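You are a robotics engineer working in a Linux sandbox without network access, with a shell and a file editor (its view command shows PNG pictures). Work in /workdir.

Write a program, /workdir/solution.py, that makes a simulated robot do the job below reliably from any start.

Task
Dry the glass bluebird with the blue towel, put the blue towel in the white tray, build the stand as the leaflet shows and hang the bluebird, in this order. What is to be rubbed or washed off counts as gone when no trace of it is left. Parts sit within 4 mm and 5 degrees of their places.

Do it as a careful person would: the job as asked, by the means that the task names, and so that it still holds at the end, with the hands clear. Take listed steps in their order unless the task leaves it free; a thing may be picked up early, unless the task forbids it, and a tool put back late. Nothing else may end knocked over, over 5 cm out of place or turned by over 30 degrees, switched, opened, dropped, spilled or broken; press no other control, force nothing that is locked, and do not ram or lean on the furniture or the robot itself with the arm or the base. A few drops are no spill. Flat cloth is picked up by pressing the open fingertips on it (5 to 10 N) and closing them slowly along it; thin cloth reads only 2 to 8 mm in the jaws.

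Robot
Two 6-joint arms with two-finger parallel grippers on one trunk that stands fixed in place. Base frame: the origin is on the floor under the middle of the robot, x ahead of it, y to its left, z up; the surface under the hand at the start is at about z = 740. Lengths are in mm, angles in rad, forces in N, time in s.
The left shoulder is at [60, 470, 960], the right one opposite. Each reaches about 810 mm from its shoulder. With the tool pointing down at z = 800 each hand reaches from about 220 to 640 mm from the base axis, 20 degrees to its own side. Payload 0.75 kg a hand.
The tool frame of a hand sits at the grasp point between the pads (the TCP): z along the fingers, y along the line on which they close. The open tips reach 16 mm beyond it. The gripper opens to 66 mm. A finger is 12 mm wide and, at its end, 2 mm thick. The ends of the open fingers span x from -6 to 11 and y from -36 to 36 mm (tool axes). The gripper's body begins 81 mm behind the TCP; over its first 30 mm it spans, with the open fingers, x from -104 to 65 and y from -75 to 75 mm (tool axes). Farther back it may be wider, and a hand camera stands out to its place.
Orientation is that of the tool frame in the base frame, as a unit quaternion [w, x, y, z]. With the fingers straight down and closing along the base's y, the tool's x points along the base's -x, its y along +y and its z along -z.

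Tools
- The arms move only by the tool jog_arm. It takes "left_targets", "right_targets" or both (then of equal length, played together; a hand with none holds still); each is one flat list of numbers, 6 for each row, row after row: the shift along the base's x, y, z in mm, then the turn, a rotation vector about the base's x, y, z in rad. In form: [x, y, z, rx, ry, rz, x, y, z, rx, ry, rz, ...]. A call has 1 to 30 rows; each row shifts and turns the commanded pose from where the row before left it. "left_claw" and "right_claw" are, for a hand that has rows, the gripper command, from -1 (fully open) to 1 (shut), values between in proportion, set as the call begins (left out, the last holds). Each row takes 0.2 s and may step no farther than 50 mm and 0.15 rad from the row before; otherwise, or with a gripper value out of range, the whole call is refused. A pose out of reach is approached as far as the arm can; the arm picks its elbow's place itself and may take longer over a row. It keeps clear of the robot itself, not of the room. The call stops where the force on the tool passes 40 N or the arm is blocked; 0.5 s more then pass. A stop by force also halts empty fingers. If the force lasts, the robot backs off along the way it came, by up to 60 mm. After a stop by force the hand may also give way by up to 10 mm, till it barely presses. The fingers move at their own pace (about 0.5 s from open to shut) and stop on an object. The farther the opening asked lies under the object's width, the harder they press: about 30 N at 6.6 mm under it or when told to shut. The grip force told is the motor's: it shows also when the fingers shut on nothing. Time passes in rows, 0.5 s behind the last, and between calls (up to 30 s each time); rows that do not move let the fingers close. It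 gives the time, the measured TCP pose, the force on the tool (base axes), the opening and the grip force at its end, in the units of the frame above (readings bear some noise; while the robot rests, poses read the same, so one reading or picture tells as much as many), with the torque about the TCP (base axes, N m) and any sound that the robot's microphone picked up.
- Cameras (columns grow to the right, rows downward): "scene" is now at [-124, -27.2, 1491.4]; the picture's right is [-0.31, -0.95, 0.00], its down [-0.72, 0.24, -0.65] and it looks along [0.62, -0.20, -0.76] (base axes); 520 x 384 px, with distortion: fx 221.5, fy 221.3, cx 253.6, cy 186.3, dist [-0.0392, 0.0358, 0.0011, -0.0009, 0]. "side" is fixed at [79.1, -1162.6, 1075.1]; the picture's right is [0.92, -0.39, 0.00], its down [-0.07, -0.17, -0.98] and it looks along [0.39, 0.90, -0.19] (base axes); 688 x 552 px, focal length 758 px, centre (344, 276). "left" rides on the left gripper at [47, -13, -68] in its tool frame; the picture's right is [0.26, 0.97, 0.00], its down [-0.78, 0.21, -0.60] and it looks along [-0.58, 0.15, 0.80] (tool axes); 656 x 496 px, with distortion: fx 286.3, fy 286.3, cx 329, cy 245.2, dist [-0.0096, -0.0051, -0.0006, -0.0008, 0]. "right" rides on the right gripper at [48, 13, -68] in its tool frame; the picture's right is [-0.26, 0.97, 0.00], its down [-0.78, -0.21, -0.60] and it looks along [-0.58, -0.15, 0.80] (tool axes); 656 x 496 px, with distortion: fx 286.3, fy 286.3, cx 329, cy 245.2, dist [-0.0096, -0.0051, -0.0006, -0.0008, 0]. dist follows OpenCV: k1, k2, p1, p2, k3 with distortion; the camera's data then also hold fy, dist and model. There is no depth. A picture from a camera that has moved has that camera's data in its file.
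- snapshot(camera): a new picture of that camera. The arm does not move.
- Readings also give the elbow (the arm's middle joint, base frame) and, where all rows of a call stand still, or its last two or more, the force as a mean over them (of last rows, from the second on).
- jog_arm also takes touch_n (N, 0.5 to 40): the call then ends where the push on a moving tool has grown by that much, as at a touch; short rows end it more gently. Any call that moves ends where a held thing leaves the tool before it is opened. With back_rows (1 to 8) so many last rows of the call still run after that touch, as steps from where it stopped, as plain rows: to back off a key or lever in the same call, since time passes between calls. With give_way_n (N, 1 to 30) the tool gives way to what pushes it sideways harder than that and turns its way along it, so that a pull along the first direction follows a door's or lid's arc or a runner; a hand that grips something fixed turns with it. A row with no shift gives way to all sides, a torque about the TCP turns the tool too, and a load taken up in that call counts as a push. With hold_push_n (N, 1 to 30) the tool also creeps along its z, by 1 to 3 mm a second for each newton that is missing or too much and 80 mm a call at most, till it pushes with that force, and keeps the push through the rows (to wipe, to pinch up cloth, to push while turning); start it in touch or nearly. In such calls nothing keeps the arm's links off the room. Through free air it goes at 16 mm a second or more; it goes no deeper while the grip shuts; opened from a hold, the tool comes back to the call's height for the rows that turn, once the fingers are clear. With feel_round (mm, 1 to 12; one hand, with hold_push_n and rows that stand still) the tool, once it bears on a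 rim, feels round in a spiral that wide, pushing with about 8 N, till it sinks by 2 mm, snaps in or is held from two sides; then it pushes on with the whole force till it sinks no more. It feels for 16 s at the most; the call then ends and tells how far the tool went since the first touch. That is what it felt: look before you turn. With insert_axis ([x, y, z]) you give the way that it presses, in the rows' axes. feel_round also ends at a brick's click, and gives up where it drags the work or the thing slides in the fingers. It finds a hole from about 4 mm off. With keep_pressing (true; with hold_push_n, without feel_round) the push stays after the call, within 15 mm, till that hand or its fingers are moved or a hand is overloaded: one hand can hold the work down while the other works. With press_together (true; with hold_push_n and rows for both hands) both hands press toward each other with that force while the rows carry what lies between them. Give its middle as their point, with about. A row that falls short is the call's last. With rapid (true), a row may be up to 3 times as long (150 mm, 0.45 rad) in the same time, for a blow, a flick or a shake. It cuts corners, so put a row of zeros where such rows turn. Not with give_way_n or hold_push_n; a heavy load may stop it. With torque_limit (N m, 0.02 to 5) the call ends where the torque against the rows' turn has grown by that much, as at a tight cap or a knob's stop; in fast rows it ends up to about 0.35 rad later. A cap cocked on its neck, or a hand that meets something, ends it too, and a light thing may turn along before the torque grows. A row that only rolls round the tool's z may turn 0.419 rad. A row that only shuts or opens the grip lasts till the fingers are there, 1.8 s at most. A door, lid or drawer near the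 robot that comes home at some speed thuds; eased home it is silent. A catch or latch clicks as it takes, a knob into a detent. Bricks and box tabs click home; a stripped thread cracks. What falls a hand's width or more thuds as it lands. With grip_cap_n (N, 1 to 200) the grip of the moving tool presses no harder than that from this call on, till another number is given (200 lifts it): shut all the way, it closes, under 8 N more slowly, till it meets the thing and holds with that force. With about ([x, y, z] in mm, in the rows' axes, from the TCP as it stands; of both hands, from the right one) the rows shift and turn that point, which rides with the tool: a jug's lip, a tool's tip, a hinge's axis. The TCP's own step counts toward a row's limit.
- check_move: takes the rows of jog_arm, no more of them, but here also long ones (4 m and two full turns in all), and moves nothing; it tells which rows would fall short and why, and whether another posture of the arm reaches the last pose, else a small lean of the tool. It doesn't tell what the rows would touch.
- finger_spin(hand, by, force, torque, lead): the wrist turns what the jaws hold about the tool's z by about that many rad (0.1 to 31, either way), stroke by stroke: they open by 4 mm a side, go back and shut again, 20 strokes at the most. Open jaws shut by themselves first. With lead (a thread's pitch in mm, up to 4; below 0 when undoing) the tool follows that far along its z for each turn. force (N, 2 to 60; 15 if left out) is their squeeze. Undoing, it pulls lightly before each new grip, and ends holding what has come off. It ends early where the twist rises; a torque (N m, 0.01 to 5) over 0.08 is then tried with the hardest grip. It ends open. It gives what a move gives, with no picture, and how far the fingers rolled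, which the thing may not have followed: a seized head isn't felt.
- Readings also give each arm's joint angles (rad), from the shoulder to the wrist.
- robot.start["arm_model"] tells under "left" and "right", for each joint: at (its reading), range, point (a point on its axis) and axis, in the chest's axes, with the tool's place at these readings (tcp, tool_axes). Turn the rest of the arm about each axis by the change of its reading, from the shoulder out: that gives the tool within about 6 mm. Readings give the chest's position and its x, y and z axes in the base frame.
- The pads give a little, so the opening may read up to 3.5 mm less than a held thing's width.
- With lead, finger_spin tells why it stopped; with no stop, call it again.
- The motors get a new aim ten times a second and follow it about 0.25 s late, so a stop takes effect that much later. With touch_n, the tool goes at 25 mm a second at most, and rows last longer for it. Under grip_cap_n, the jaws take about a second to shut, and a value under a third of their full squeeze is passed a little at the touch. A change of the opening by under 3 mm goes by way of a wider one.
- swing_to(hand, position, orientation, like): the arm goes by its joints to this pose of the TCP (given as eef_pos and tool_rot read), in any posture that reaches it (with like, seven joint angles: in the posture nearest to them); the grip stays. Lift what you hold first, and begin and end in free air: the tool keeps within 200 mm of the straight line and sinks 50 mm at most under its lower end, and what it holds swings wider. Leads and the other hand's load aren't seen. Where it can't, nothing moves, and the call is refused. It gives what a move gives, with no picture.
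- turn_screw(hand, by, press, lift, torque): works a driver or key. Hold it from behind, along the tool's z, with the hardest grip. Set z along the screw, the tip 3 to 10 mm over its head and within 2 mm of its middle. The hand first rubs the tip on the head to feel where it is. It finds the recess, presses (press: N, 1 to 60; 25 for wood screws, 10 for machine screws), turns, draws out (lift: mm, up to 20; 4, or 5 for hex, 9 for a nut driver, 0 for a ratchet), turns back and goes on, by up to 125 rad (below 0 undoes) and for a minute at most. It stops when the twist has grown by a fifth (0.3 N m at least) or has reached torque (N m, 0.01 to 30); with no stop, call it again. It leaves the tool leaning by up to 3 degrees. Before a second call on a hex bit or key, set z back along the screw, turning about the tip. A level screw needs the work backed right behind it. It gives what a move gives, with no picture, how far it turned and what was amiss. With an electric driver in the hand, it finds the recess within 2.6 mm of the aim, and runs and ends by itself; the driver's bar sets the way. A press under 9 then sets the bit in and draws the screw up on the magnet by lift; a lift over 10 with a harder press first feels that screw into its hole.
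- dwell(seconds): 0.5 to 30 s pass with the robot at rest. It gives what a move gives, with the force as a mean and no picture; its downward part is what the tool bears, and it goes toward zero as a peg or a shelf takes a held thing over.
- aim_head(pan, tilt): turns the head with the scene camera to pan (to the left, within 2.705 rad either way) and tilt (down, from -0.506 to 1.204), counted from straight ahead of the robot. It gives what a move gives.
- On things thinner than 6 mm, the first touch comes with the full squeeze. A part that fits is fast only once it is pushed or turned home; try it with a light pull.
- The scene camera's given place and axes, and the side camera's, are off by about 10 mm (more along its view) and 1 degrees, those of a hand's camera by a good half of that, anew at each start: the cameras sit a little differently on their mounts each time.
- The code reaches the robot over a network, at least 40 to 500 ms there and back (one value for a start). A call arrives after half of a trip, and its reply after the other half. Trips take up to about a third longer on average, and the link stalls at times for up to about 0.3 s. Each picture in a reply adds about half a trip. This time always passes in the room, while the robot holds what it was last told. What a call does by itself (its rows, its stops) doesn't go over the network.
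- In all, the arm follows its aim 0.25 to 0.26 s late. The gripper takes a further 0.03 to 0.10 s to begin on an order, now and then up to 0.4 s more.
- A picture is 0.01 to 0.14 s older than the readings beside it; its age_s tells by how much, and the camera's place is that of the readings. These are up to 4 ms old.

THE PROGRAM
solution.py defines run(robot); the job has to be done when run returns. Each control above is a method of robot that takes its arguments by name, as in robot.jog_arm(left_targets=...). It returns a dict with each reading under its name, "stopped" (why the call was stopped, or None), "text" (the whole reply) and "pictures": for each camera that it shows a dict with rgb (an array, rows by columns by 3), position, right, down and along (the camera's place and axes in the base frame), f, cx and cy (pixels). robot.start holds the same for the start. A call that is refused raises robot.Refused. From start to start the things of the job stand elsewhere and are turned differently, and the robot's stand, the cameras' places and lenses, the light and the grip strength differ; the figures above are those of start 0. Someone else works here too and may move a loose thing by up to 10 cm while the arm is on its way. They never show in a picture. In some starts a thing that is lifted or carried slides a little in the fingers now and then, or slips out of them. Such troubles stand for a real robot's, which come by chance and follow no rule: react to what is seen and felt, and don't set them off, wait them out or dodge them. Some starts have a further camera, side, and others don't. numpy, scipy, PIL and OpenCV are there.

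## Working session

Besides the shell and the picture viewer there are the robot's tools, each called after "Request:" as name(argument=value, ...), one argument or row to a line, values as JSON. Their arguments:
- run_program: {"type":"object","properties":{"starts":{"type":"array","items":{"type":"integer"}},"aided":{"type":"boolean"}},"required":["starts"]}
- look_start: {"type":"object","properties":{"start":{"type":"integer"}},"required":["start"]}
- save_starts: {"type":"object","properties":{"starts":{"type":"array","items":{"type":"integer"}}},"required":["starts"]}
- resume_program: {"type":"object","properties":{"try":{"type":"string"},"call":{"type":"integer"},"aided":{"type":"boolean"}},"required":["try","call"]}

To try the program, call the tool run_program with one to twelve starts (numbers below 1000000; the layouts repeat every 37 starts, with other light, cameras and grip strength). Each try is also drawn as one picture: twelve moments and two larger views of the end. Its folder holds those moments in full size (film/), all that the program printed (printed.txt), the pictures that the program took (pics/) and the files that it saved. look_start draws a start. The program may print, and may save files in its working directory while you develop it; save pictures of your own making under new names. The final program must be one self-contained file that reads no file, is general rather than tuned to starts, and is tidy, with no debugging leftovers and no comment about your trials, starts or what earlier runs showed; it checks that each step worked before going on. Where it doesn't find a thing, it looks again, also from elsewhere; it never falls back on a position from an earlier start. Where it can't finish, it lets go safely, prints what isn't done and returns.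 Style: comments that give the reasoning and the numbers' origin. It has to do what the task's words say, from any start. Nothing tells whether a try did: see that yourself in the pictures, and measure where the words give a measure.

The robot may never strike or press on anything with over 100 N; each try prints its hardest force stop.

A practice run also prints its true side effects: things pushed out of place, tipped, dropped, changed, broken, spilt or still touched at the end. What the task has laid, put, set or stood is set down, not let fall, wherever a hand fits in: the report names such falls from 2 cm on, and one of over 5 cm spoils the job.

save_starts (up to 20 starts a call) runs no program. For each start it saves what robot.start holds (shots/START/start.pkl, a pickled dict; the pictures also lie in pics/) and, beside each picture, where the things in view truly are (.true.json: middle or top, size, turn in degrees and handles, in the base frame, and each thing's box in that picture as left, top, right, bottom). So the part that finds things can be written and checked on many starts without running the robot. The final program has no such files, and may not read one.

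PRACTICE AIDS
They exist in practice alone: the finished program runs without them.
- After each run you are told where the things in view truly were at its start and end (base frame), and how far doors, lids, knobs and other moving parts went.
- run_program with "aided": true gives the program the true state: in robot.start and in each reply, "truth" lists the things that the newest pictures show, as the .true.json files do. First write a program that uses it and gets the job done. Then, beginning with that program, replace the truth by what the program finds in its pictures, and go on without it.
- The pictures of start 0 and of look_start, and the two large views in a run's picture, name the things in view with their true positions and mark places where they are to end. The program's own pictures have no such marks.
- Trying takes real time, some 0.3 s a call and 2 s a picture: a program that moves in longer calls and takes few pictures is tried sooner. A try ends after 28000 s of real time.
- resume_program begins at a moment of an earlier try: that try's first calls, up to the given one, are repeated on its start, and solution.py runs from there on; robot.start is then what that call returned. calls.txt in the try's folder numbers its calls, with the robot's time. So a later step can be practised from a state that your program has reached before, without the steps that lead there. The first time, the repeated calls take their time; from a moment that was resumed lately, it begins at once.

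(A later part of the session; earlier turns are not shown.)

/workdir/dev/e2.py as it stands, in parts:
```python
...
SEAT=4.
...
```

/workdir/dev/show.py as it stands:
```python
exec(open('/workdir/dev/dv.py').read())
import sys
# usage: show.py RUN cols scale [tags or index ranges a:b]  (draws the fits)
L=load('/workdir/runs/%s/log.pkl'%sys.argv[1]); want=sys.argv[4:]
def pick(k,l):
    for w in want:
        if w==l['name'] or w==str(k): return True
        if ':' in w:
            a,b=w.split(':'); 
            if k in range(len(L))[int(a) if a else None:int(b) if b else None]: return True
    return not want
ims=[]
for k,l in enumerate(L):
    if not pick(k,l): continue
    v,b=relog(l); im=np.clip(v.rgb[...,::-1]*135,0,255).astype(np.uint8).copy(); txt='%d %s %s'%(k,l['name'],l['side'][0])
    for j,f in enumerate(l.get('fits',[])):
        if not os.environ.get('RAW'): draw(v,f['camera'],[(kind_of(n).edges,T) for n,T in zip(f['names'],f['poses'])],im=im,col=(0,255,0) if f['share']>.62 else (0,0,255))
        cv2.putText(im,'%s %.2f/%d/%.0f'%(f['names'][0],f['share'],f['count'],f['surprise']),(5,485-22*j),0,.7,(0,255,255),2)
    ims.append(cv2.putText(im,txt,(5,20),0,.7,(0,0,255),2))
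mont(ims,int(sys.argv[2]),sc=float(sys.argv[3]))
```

Request:
run_program(
  starts=[17,4,12,14],
  aided=true,
)

```text
start 17: the program ran to its end; ended at 422 s after 209 calls; force stops 0; side effects: none; picture: runs/014_start17/film.png
truly, at the start (base frame, mm): blue towel middle [333.0, -50.0, 748.0], its own corners [[266.0, 31.0, 746.0], [266.0, -132.0, 750.0], [405.0, -121.0, 748.0], [405.0, 21.0, 755.0]], 83% lying open; glass bluebird middle [441.0, 120.0, 787.0], turned -90.0 degrees; dish top [340.0, -359.0, 744.0], turned -85.0 degrees; slate stand base middle [496.0, -60.0, 757.0], turned 105.0 degrees; brass upright middle [545.0, -280.0, 847.0], turned -90.0 degrees; brass upright middle [545.0, -330.0, 847.0], turned -90.0 degrees; oak cross bar middle [491.0, -383.0, 748.0], turned -85.0 degrees; brass hook middle [538.0, -506.0, 746.0], turned -23.0 degrees; heart case middle [325.0, -655.0, 748.0], turned -90.0 degrees; mailer left front ear middle [294.0, -879.0, 741.0], turned to -0.0 degrees (shut 90.0, open 0.0); mailer left inner wall middle [390.0, -783.0, 741.0], turned to 0.0 degrees (shut 90.0, open 0.0); mailer left wall top middle [390.0, -823.0, 741.0], turned to 0.0 degrees (shut 90.0, open 0.0); mailer left outer wall middle [390.0, -864.0, 741.0], turned to -0.0 degrees (shut 90.0, open 0.0); wax pot middle [420.0, -655.0, 748.0], turned -90.0 degrees; bluebird stand leaflet middle [707.0, -52.0, 873.0], turned -94.0 degrees; mailer front wall middle [293.0, -1000.0, 741.0], turned to -0.0 degrees (shut 90.0, open 0.0)
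truly, at the end (base frame, mm): blue towel middle [340.0, -361.0, 755.0], its own corners [[269.0, -304.0, 754.0], [278.0, -423.0, 756.0], [404.0, -416.0, 762.0], [408.0, -307.0, 762.0]], 55% lying open; glass bluebird middle [387.0, -89.0, 867.0], turned 174.0 degrees; dish top [340.0, -359.0, 744.0], turned -85.0 degrees; slate stand base middle [381.0, -123.0, 757.0], turned 175.0 degrees; brass upright middle [456.0, -128.0, 847.0], turned -64.0 degrees; brass upright middle [306.0, -115.0, 847.0], turned -49.0 degrees; oak cross bar middle [381.0, -120.0, 938.0], turned -5.0 degrees; brass hook middle [383.0, -102.0, 943.0], turned 175.0 degrees; bluebird stand leaflet middle [707.0, -52.0, 873.0], turned -94.0 degrees; white tray middle [340.0, -359.0, 752.0], turned -85.0 degrees
truly, parts that move: mailer left front ear turns from 90 (shut) to 0 (open) degrees: -0 at the start, -0 to -0 on the way, -0 at the end; mailer left inner wall turns from 90 (shut) to 0 (open) degrees: 0 at the start, 0 to 0 on the way, 0 at the end; mailer left wall top turns from 90 (shut) to 0 (open) degrees: 0 at the start, 0 to 0 on the way, 0 at the end; mailer left outer wall turns from 90 (shut) to 0 (open) degrees: -0 at the start, -0 to -0 on the way, -0 at the end; mailer front wall turns from 90 (shut) to 0 (open) degrees: -0 at the start, -0 to -0 on the way, -0 at the end; mailer left back ear turns from 90 (shut) to 0 (open) degrees: 0 at the start, 0 to 0 on the way, 0 at the end; mailer left lid wing turns from 90 (shut) to 0 (open) degrees: 0 at the start, 0 to 0 on the way, 0 at the end
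cal r True cal r True cal r True cal l True cal l True cal l True 
base True [ 380.1 -122.4] 175.32771061008324
[True, True][True, True][-0.3 -1.2  0.6 -0.1  0.2 -0.2] down [-1.  -0.  -7.3] [  2.    1.1 -28.2] [-1.7 -2.4  7.4]
[True, True][True, True][-1.1 -0.2  1.3 -0.   0.   0.1] down [-0.1  0.2 -6.5] [ -0.5   0.5 -30.7] [-0.1 -0.2  5.3]
bar 1.2940301739813236 [-5.5  0.  11. ] [ 0.2  0.  -1. ]
gap 15.5
True [-0.   0.1 -1.7 -0.2  0.4  0.1]
[True, True, True, True] [array([-76.1,  -0.7, 210. ]), array([ 75.7,  -0.5, 210. ])]
[True, True, True, True] [array([-76. ,  -0.8, 210. ]), array([ 75. ,  -0.9, 210.1])]
[True, False, np.False_, True] [array([-75.8,  -0.8, 210. ]), array([ 75.2,  -1. , 210.1])]
[False, False, True, True] [array([-75.8,  -0.9, 210. ]), array([ 75.1,  -1. , 210.1])]
[False, True, True] [array([-0.2,  0.4,  5.3]), array([-0.2, -0.1,  5.7])]
[False, True, True] [array([-0.4,  0.7,  2. ]), array([-0.4,  0.8,  2. ])]
down [array([ 0.4,  1.6, -8.1]), array([ 0.4,  1.4, -8.3])] [1.9 1.3 4.5]
down [array([  0.1,   1. , -13.9]), array([  0.1,   0.8, -14.1])] [1.4 1.5 4.8]
down [array([ -1.4,  -0.3, -18.7]), array([ -1.5,  -0.1, -20. ])] [ 2.2  2.5 10.8]
True [ -2.1  -1.6 198.5]
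hook 1.2368761414988574 [ 0.  -1.4 20.4] [-0.  -0.2 -1. ]
[False, True][False, True]gap 13.0
True [-2.   0.  -0.4 -0.  -0.6 -0. ]
True
[True, np.False_] [-1.2 -0.4  9.2 -0.1  0.1 -0.1] [0.8 1.  1.1]
[True, True] [-0.2 -0.5  8.4 -0.5  0.2 -0.1] [0.5 0.6 0.3]
[True, True] [-0.1 -0.8  7.8 -0.6  0.3 -0.2] [0.3 0.5 0.3]
[True, True] [-0.2  0.   4.4 -0.2  0.1  0.2]
[True, True] [-0.4 -0.4  2.5 -0.   0.1  0.3]
down [ 0.1  0.1 -7.6 -0.   0.1  0.1] [0.8 1.4 4.8]
down [  0.7   0.6 -14.7   0.3  -0.1   0.1] [0.5 1.4 4.3]
down [  1.4   1.4 -19.2   0.5  -0.3  -0.1] [3.4 2.1 9.7]
True True [-0.1 -0.1  0.1 -0.1 -0.7 -0.5]
bird 2.7394660050069866 [ 0.  0. -1.]
gap 44.4 [-0.   0.  -0.8  0.   0.   0. ]
True [ 0.8  0.2 -1.1  0.  -0.2 -0.5] 44.4
True [ 0.9  0.2 -0.9  0.   0.2 -0.6] 44.4
[True, True, False] [ 0.7 -0.1 -1.5  0.3  0.5  0. ] [0.9 0.9 1.3]
[True, True, False] [ 0.8 -0.4 -2.3  0.3  0.6  0.1] [0.8 0.9 0.9]
[  0.3 -48.5   6. ] [-7.9  8.3  6.2]
[  0.6 -40.4   5. ] [-6.6  9.2  6.4]
[ -0.8 -31.1   1.1] [-6.8  8.6  5.8]
[  0.  -30.5  -3.5] [-7.3  7.3  7. ]

start 4: the program ran to its end; ended at 423 s after 221 calls; force stops 0; side effects: none; picture: runs/014_start4/film.png
truly, at the start (base frame, mm): blue towel middle [333.0, 50.0, 748.0], its own corners [[266.0, 131.0, 746.0], [266.0, -32.0, 750.0], [405.0, -21.0, 748.0], [405.0, 121.0, 755.0]], 83% lying open; glass bluebird middle [441.0, 220.0, 787.0], turned -90.0 degrees; dish top [338.0, -231.0, 744.0], turned -92.0 degrees; slate stand base middle [479.0, 20.0, 757.0], turned -89.0 degrees; brass upright middle [545.0, -180.0, 847.0], turned -90.0 degrees; brass upright middle [545.0, -230.0, 847.0], turned -90.0 degrees; oak cross bar middle [544.0, -368.0, 748.0], turned -125.0 degrees; brass hook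 middle [470.0, -138.0, 746.0], turned -156.0 degrees; white tray middle [338.0, -231.0, 752.0], turned -92.0 degrees; bluebird stand leaflet middle [747.0, -41.0, 873.0], turned -86.0 degrees
truly, at the end (base frame, mm): blue towel middle [350.0, -230.0, 763.0], its own corners [[371.0, -306.0, 787.0], [395.0, -236.0, 810.0], [314.0, -163.0, 783.0], [283.0, -228.0, 797.0]], 46% lying open; glass bluebird middle [339.0, 116.0, 867.0], turned -176.0 degrees; dish top [338.0, -231.0, 744.0], turned -92.0 degrees; slate stand base middle [341.0, 82.0, 757.0], turned -176.0 degrees; brass upright middle [416.0, 89.0, 847.0], turned 18.0 degrees; brass upright middle [266.0, 78.0, 847.0], turned 34.0 degrees; oak cross bar middle [340.0, 85.0, 938.0], turned -176.0 degrees; brass hook middle [338.0, 103.0, 943.0], turned -176.0 degrees; white tray middle [338.0, -231.0, 752.0], turned -92.0 degrees; bluebird stand leaflet middle [747.0, -41.0, 873.0], turned -86.0 degrees
truly, parts that move: mailer left inner wall turns from 90 (shut) to 0 (open) degrees: 0 at the start, 0 to 0 on the way, 0 at the end; mailer left wall top turns from 90 (shut) to 0 (open) degrees: 0 at the start, 0 to 0 on the way, 0 at the end; mailer left front ear turns from 90 (shut) to 0 (open) degrees: -0 at the start, -0 to -0 on the way, -0 at the end; mailer left outer wall turns from 90 (shut) to 0 (open) degrees: -0 at the start, -0 to -0 on the way, -0 at the end; mailer left back ear turns from 90 (shut) to 0 (open) degrees: 0 at the start, 0 to 0 on the way, 0 at the end
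cal r True cal r True cal r True cal l True cal l True cal l True 
base True [341.7  82.1] -175.51386507495187
[True, True][True, True][-2.  -0.6 -0.3  0.1  0.2  0.2] down [ 0.6 -0.2 -6.9] [  0.5   2.2 -28.8] [-10.4  -9.1   8.8]
[True, True][True, True][-0.6 -0.8  0.7 -0.2  0.2 -0. ] down [-0.2  1.1 -6.6] [ -0.1   1.7 -28.9] [ 0.6 -0.4  3.6]
bar 2.5902770532018784 [10.7  0.   7.4] [-0.6 -0.  -0.8]
gap 15.5
True [ 0.3 -0.1 -0.8  0.   0.2 -0.4]
[True, False, True, True] [array([-74.7,  -0.7, 210. ]), array([ 75.5,   0. , 210. ])]
[True, True, True, True] [array([-74.8,  -0.7, 210. ]), array([ 76.1,  -0.1, 210. ])]
[True, True, True, True] [array([-74.6,  -1. , 210. ]), array([ 76.1,  -0.6, 210.1])]
[True, np.False_, True, True] [array([-74.7,  -1. , 210. ]), array([ 76. ,  -0.6, 210.1])]
[np.False_, True, True] [array([-1.1,  1.4,  6.5]), array([-1.1,  0.9,  6.8])]
[np.False_, True, True] [array([ 0.3, -0.1, -4.2]), array([ 0.3,  0.4, -3.6])]
down [array([-0.4,  0.3, -7.5]), array([-0.4,  0.5, -8. ])] [ 4.8 18.   0.1]
down [array([ -0.1,   0.3, -14.4]), array([ -0.1,  -0.2, -15. ])] [-1.7 -5.2  1.6]
down [array([ -2. ,  -1.3, -18.1]), array([ -2. ,  -0.9, -20.4])] [ 2.7 14.5  8.3]
True [  0.1   0.9 198.5]
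hook 1.695845923007 [ 0.  10.4 14.9] [-0.  -0.6 -0.8]
[False, True][True, True]gap 13.2
True [ 0.7 -0.   0.   0.   2.1  0.1]
True
[True, True] [-0.5 -2.3  9.9 -0.7  0.1  0.2] [0.3 0.8 0.4]
[True, True] [-0.3 -4.5  8.4 -2.   0.1  0. ] [0.3 0.4 0.3]
[True, True] [ 0.3 -4.6  6.6 -2.3  0.4 -0. ] [0.3 0.3 0.3]
[True, True] [ 0.4 -0.8  6.2 -0.3 -0.  -0.3]
[True, True] [-0.1 -0.   3.9 -0.1  0.1 -0.2]
down [-0.9  0.  -9.2  0.   0.   0. ] [-0.6 -1.3  2.5]
down [ -1.3   0.1 -15.3   0.2   0.2   0.2] [1.3 1.  4.7]
down [  0.    2.  -18.2   0.7  -0.    0.1] [2.  1.4 7. ]
True True [ 0.1 -0.1  0.   0.6 -0.5  0.6]
bird 3.429694626862169 [-0.  -0.2 -1. ]
gap 44.2 [0.3 0.  0.1 0.  0.4 0. ]
True [-0.9 -0.2  0.3 -0.8  0.3 -0.8] 44.2
True [-0.9 -0.2  0.5 -0.9 -0.1 -0.8] 44.2
[True, True, False] [ 0.3 -1.2 -0.4  0.4  0.2 -0.1] [0.9 1.  0.8]
[True, True, False] [ 1.  -1.5 -0.7  0.5  0.1  0. ] [0.8 1.  0.8]
[ -0.9 -48.2   5.4] [-3.8  3.6  4.6]
[ -0.3 -39.8   4.4] [-4.5  2.6  5. ]
[ -0.2 -31.3   2.9] [-4.5  3.2  5.4]
[ -1.1 -30.1  -4.1] [-3.8  2.8  7. ]

start 12: the program ran to its end; ended at 313 s after 174 calls; force stops 0; side effects: none; picture: runs/014_start12/film.png
truly, at the start (base frame, mm): blue towel middle [333.0, 0.0, 748.0], its own corners [[266.0, 81.0, 746.0], [266.0, -82.0, 750.0], [405.0, -71.0, 748.0], [405.0, 71.0, 755.0]], 83% lying open; glass bluebird middle [441.0, 170.0, 787.0], turned -90.0 degrees; dish top [349.0, -280.0, 744.0], turned -96.0 degrees; slate stand base middle [471.0, -8.0, 757.0], turned -90.0 degrees; brass upright middle [545.0, -230.0, 847.0], turned -90.0 degrees; brass upright middle [545.0, -280.0, 847.0], turned -90.0 degrees; oak cross bar middle [571.0, -416.0, 748.0], turned 27.0 degrees; brass hook middle [483.0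, -273.0, 746.0], turned -45.0 degrees; mailer left inner wall middle [390.0, -733.0, 741.0], turned to 0.0 degrees (shut 90.0, open 0.0); mailer left wall top middle [390.0, -773.0, 741.0], turned to 0.0 degrees (shut 90.0, open 0.0); mailer left front ear middle [294.0, -829.0, 741.0], turned to -0.0 degrees (shut 90.0, open 0.0); heart case middle [325.0, -605.0, 748.0], turned -90.0 degrees; mailer left outer wall middle [390.0, -814.0, 741.0], turned to -0.0 degrees (shut 90.0, open 0.0); wax pot middle [420.0, -605.0, 748.0], turned -90.0 degrees; mailer left back ear middle [485.0, -829.0, 741.0], turned to 0.0 degrees (shut 90.0, open 0.0); buffer middle [510.0, -605.0, 748.0], turned -90.0 degrees
truly, at the end (base frame, mm): blue towel middle [348.0, -281.0, 756.0], its own corners [[289.0, -215.0, 749.0], [275.0, -329.0, 756.0], [406.0, -345.0, 765.0], [419.0, -226.0, 757.0]], 55% lying open; glass bluebird middle [441.0, 170.0, 787.0], turned -90.0 degrees; dish top [349.0, -280.0, 744.0], turned -96.0 degrees; slate stand base middle [339.0, 49.0, 757.0], turned -174.0 degrees; brass upright middle [413.0, 57.0, 847.0], turned -55.0 degrees; brass upright middle [264.0, 42.0, 847.0], turned -40.0 degrees; oak cross bar middle [339.0, 49.0, 938.0], turned 6.0 degrees; brass hook middle [338.0, 67.0, 944.0], turned -175.0 degrees; heart case middle [325.0, -605.0, 748.0], turned -90.0 degrees; wax pot middle [420.0, -605.0, 748.0], turned -90.0 degrees; mailer left inner wall middle [390.0, -733.0, 741.0], turned to 0.0 degrees (shut 90.0, open 0.0); bluebird stand leaflet middle [695.0, -34.0, 873.0], turned -83.0 degrees; buffer middle [510.0, -605.0, 748.0], turned -90.0 degrees; mailer left wall top middle [390.0, -773.0, 741.0], turned to 0.0 degrees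 (shut 90.0, open 0.0); mailer left front ear middle [294.0, -829.0, 741.0], turned to -0.0 degrees (shut 90.0, open 0.0); mailer left outer wall middle [390.0, -814.0, 741.0], turned to -0.0 degrees (shut 90.0, open 0.0)
truly, parts that move: mailer left inner wall turns from 90 (shut) to 0 (open) degrees: 0 at the start, 0 to 0 on the way, 0 at the end; mailer left wall top turns from 90 (shut) to 0 (open) degrees: 0 at the start, 0 to 0 on the way, 0 at the end; mailer left front ear turns from 90 (shut) to 0 (open) degrees: -0 at the start, -0 to -0 on the way, -0 at the end; mailer left outer wall turns from 90 (shut) to 0 (open) degrees: -0 at the start, -0 to -0 on the way, -0 at the end; mailer left back ear turns from 90 (shut) to 0 (open) degrees: 0 at the start, 0 to 0 on the way, 0 at the end; mailer front wall turns from 90 (shut) to 0 (open) degrees: -0 at the start, -0 to -0 on the way, -0 at the end; mailer left lid wing turns from 90 (shut) to 0 (open) degrees: 0 at the start, 0 to 0 on the way, 0 at the end
cal r True cal r True cal r True cal l True cal l True cal l True 
base True [339.   49.1] -174.50258324418147
[True, True][True, True][ 0.5  1.4  2.4  0.3 -0.1  0.4] down [ 1.3  1.2 -5.1] [  1.    0.3 -29. ] [-1.8 -4.8  5.7]
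[True, True][True, True][ 0.1  0.2  1.8 -0.1  0.  -0.1] down [ 0.2 -0.1 -7.1] [  0.7   2.2 -27.8] [-1.8 -5.2  8.4]
bar 2.3014529969537634 [-7.4  0.  10.1] [ 0.3  0.  -0.9]
gap 15.5
True [ 1.4 -0.  -1.5 -0.1  0.9  0.1]
[True, True, True, True] [array([-75.3,  -1.7, 210. ]), array([ 75.9,  -0.6, 210. ])]
[True, True, True, True] [array([-75.2,  -0.8, 210. ]), array([ 75.8,  -0.4, 210. ])]
[True, True, True, True] [array([-75.1,  -0.8, 210. ]), array([ 75.8,  -0.7, 210. ])]
[True, True, True, True] [array([-75.2,  -0.7, 209.9]), array([ 75.7,  -0.6, 210. ])]
[True, True, True] [array([-1.4,  0.1,  8.1]), array([-1.4, -0.6,  7.8])]
[True, True, True] [array([-0.3,  0.2, -0.4]), array([-0.3,  0.5, -0.3])]
down [array([ 0.2,  0.5, -6.5]), array([ 0.2,  0.7, -6.3])] [10.1 27.   3.8]
down [array([ -0.5,   1. , -18.5]), array([ -0.5,   0.7, -18.6])] [-2.7 -4.9  4.2]
down [array([ -0. ,  -0.1, -18.9]), array([ -0. ,   0.3, -19.3])] [ 4.6 12.   0. ]
True [ -0.7   1.9 198.5]
hook 1.5027899161875298 [ 0.   9.  16.6] [-0.  -0.5 -0.9]
[True, True][False, True]gap 12.8
True [ 0.1  0.1  0.2 -0.2 -0.7  0.2]
True
[True, True] [-0.2 -1.3 10.7  0.5 -0.  -0.2] [0.7 0.4 0.4]
[True, True] [ 1.1 -1.8  9.1  0.4 -0.1 -0.2] [0.4 0.4 0.3]
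[True, True] [ 1.2 -1.8  8.3  0.2 -0.2 -0.1] [0.3 0.4 0.2]
[True, True] [-0.4 -0.1  5.5  0.1 -0.1 -0.1]
[True, True] [ 0.3  0.6  0.2 -0.2 -0.1 -0.1]
down [-0.   0.4 -3.9  0.1  0.1 -0. ] [4.5 7.3 3.8]
down [  0.5   0.1 -14.3  -0.2   0.2  -0.3] [2.4 2.8 5.6]
down [  0.2   1.3 -18.5   0.4   0.   -0.2] [ 8.7 11.9  5.6]
True True [-0.  -0.  -0.  -0.  -0.3 -0.3]
TROUBLE no bird grasp

start 14: the program ran to its end; ended at 276 s after 136 calls; force stops 0; side effects: none; picture: runs/014_start14/film.png
truly, at the start (base frame, mm): blue towel middle [333.0, -50.0, 748.0], its own corners [[266.0, 31.0, 746.0], [266.0, -132.0, 750.0], [405.0, -121.0, 748.0], [405.0, 21.0, 755.0]], 83% lying open; glass bluebird middle [441.0, 120.0, 787.0], turned -90.0 degrees; dish top [345.0, -330.0, 744.0], turned -93.0 degrees; slate stand base middle [528.0, -53.0, 757.0], turned -68.0 degrees; brass upright middle [545.0, -280.0, 847.0], turned -90.0 degrees; brass upright middle [545.0, -330.0, 847.0], turned -90.0 degrees; oak cross bar middle [496.0, -368.0, 748.0], turned -90.0 degrees; brass hook middle [550.0, -242.0, 746.0], turned -98.0 degrees; white tray middle [345.0, -330.0, 752.0], turned -93.0 degrees
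truly, at the end (base frame, mm): blue towel middle [344.0, -322.0, 756.0], its own corners [[296.0, -252.0, 762.0], [273.0, -374.0, 766.0], [408.0, -378.0, 768.0], [413.0, -274.0, 762.0]], 50% lying open; glass bluebird middle [441.0, 120.0, 787.0], turned -90.0 degrees; dish top [345.0, -330.0, 744.0], turned -93.0 degrees; slate stand base middle [371.0, -3.0, 757.0], turned -172.0 degrees; brass upright middle [445.0, 6.0, 847.0], turned 19.0 degrees; brass upright middle [296.0, -13.0, 847.0], turned 53.0 degrees; oak cross bar middle [371.0, -9.0, 938.0], turned -177.0 degrees; brass hook middle [550.0, -242.0, 746.0], turned -98.0 degrees; white tray middle [345.0, -330.0, 752.0], turned -93.0 degrees
truly, parts that move: mailer left inner wall turns from 90 (shut) to 0 (open) degrees: 0 at the start, 0 to 0 on the way, 0 at the end; mailer left wall top turns from 90 (shut) to 0 (open) degrees: 0 at the start, 0 to 0 on the way, 0 at the end; mailer left outer wall turns from 90 (shut) to 0 (open) degrees: -0 at the start, -0 to -0 on the way, -0 at the end; mailer left front ear turns from 90 (shut) to 0 (open) degrees: -0 at the start, -0 to -0 on the way, -0 at the end
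cal r True cal r True cal r True cal l True cal l True cal l True 
base True [369.7  -4.5] -172.11296760728746
[True, True][True, True][ 1.3 -1.1  1.8 -0.2 -0.1 -0.1] down [ 0.9  0.7 -7. ] [  1.4   1.8 -28.4] [-2.9 -1.9  6.7]
[True, True][True, True][-0.3 -1.   3.  -0.2  0.3 -0. ] down [ 0.2 -0.3 -6.1] [  0.2  -0.2 -30.5] [-2.2 -2.2  5.6]
bar 2.161124745200123 [47.4  0.  10.1] [-0.3 -0.  -0.9]
gap 14.7
True [-1.2  0.2 -0.9 -0.1 -0.1  0.2]
[False, False, True, np.False_] [array([-74.7,  -5.2, 209.9]), array([ 75.5,   0. , 210. ])]
[True, False, True, True] [array([-74.9,  -4.6, 209.9]), array([ 74.4,   0.1, 210. ])]
[True, True, True, True] [array([-74.2,  -5.1, 210. ]), array([ 74. ,  -0.3, 210. ])]
[True, True, True, True] [array([-74.4,  -5.5, 210. ]), array([ 74.3,  -0.1, 210. ])]
[True, True, np.False_] [array([-2.8,  4.5,  4.6]), array([-2.7,  2.8,  4.3])]
[True, True, np.False_] [array([-2.2,  4. ,  1.9]), array([-2.2,  2. ,  1.7])]
down [array([-1.1,  3.2, -5.7]), array([-1. ,  1.6, -6.1])] [ 0.7 -0.6  4.6]
down [array([ -1.1,   3. , -13.3]), array([ -1. ,   0.3, -13.7])] [-0.5 -2.   3.5]
down [array([ -2.2,   2.6, -17.7]), array([ -2.2,   0.3, -18.9])] [ 0.2 -0.4  7.6]
True [ -1.4   4.4 198.4]
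TROUBLE no hook grasp
```

```bash
cd /workdir
python3 dev/show.py 014_start17 4 .7 bird wbird ibird; ls runs/014_start17 runs/014_start17/film | head -40
```

```text
runs/014_start17:
calls.pkl
calls.txt
film
film.png
log.pkl
pics
printed.txt
solution.py

runs/014_start17/film:
00_0s.png
01_23s.png
02_49s.png
03_70s.png
04_93s.png
05_125s.png
06_154s.png
07_201s.png
08_244s.png
09_287s.png
10_358s.png
11_422s.png
```

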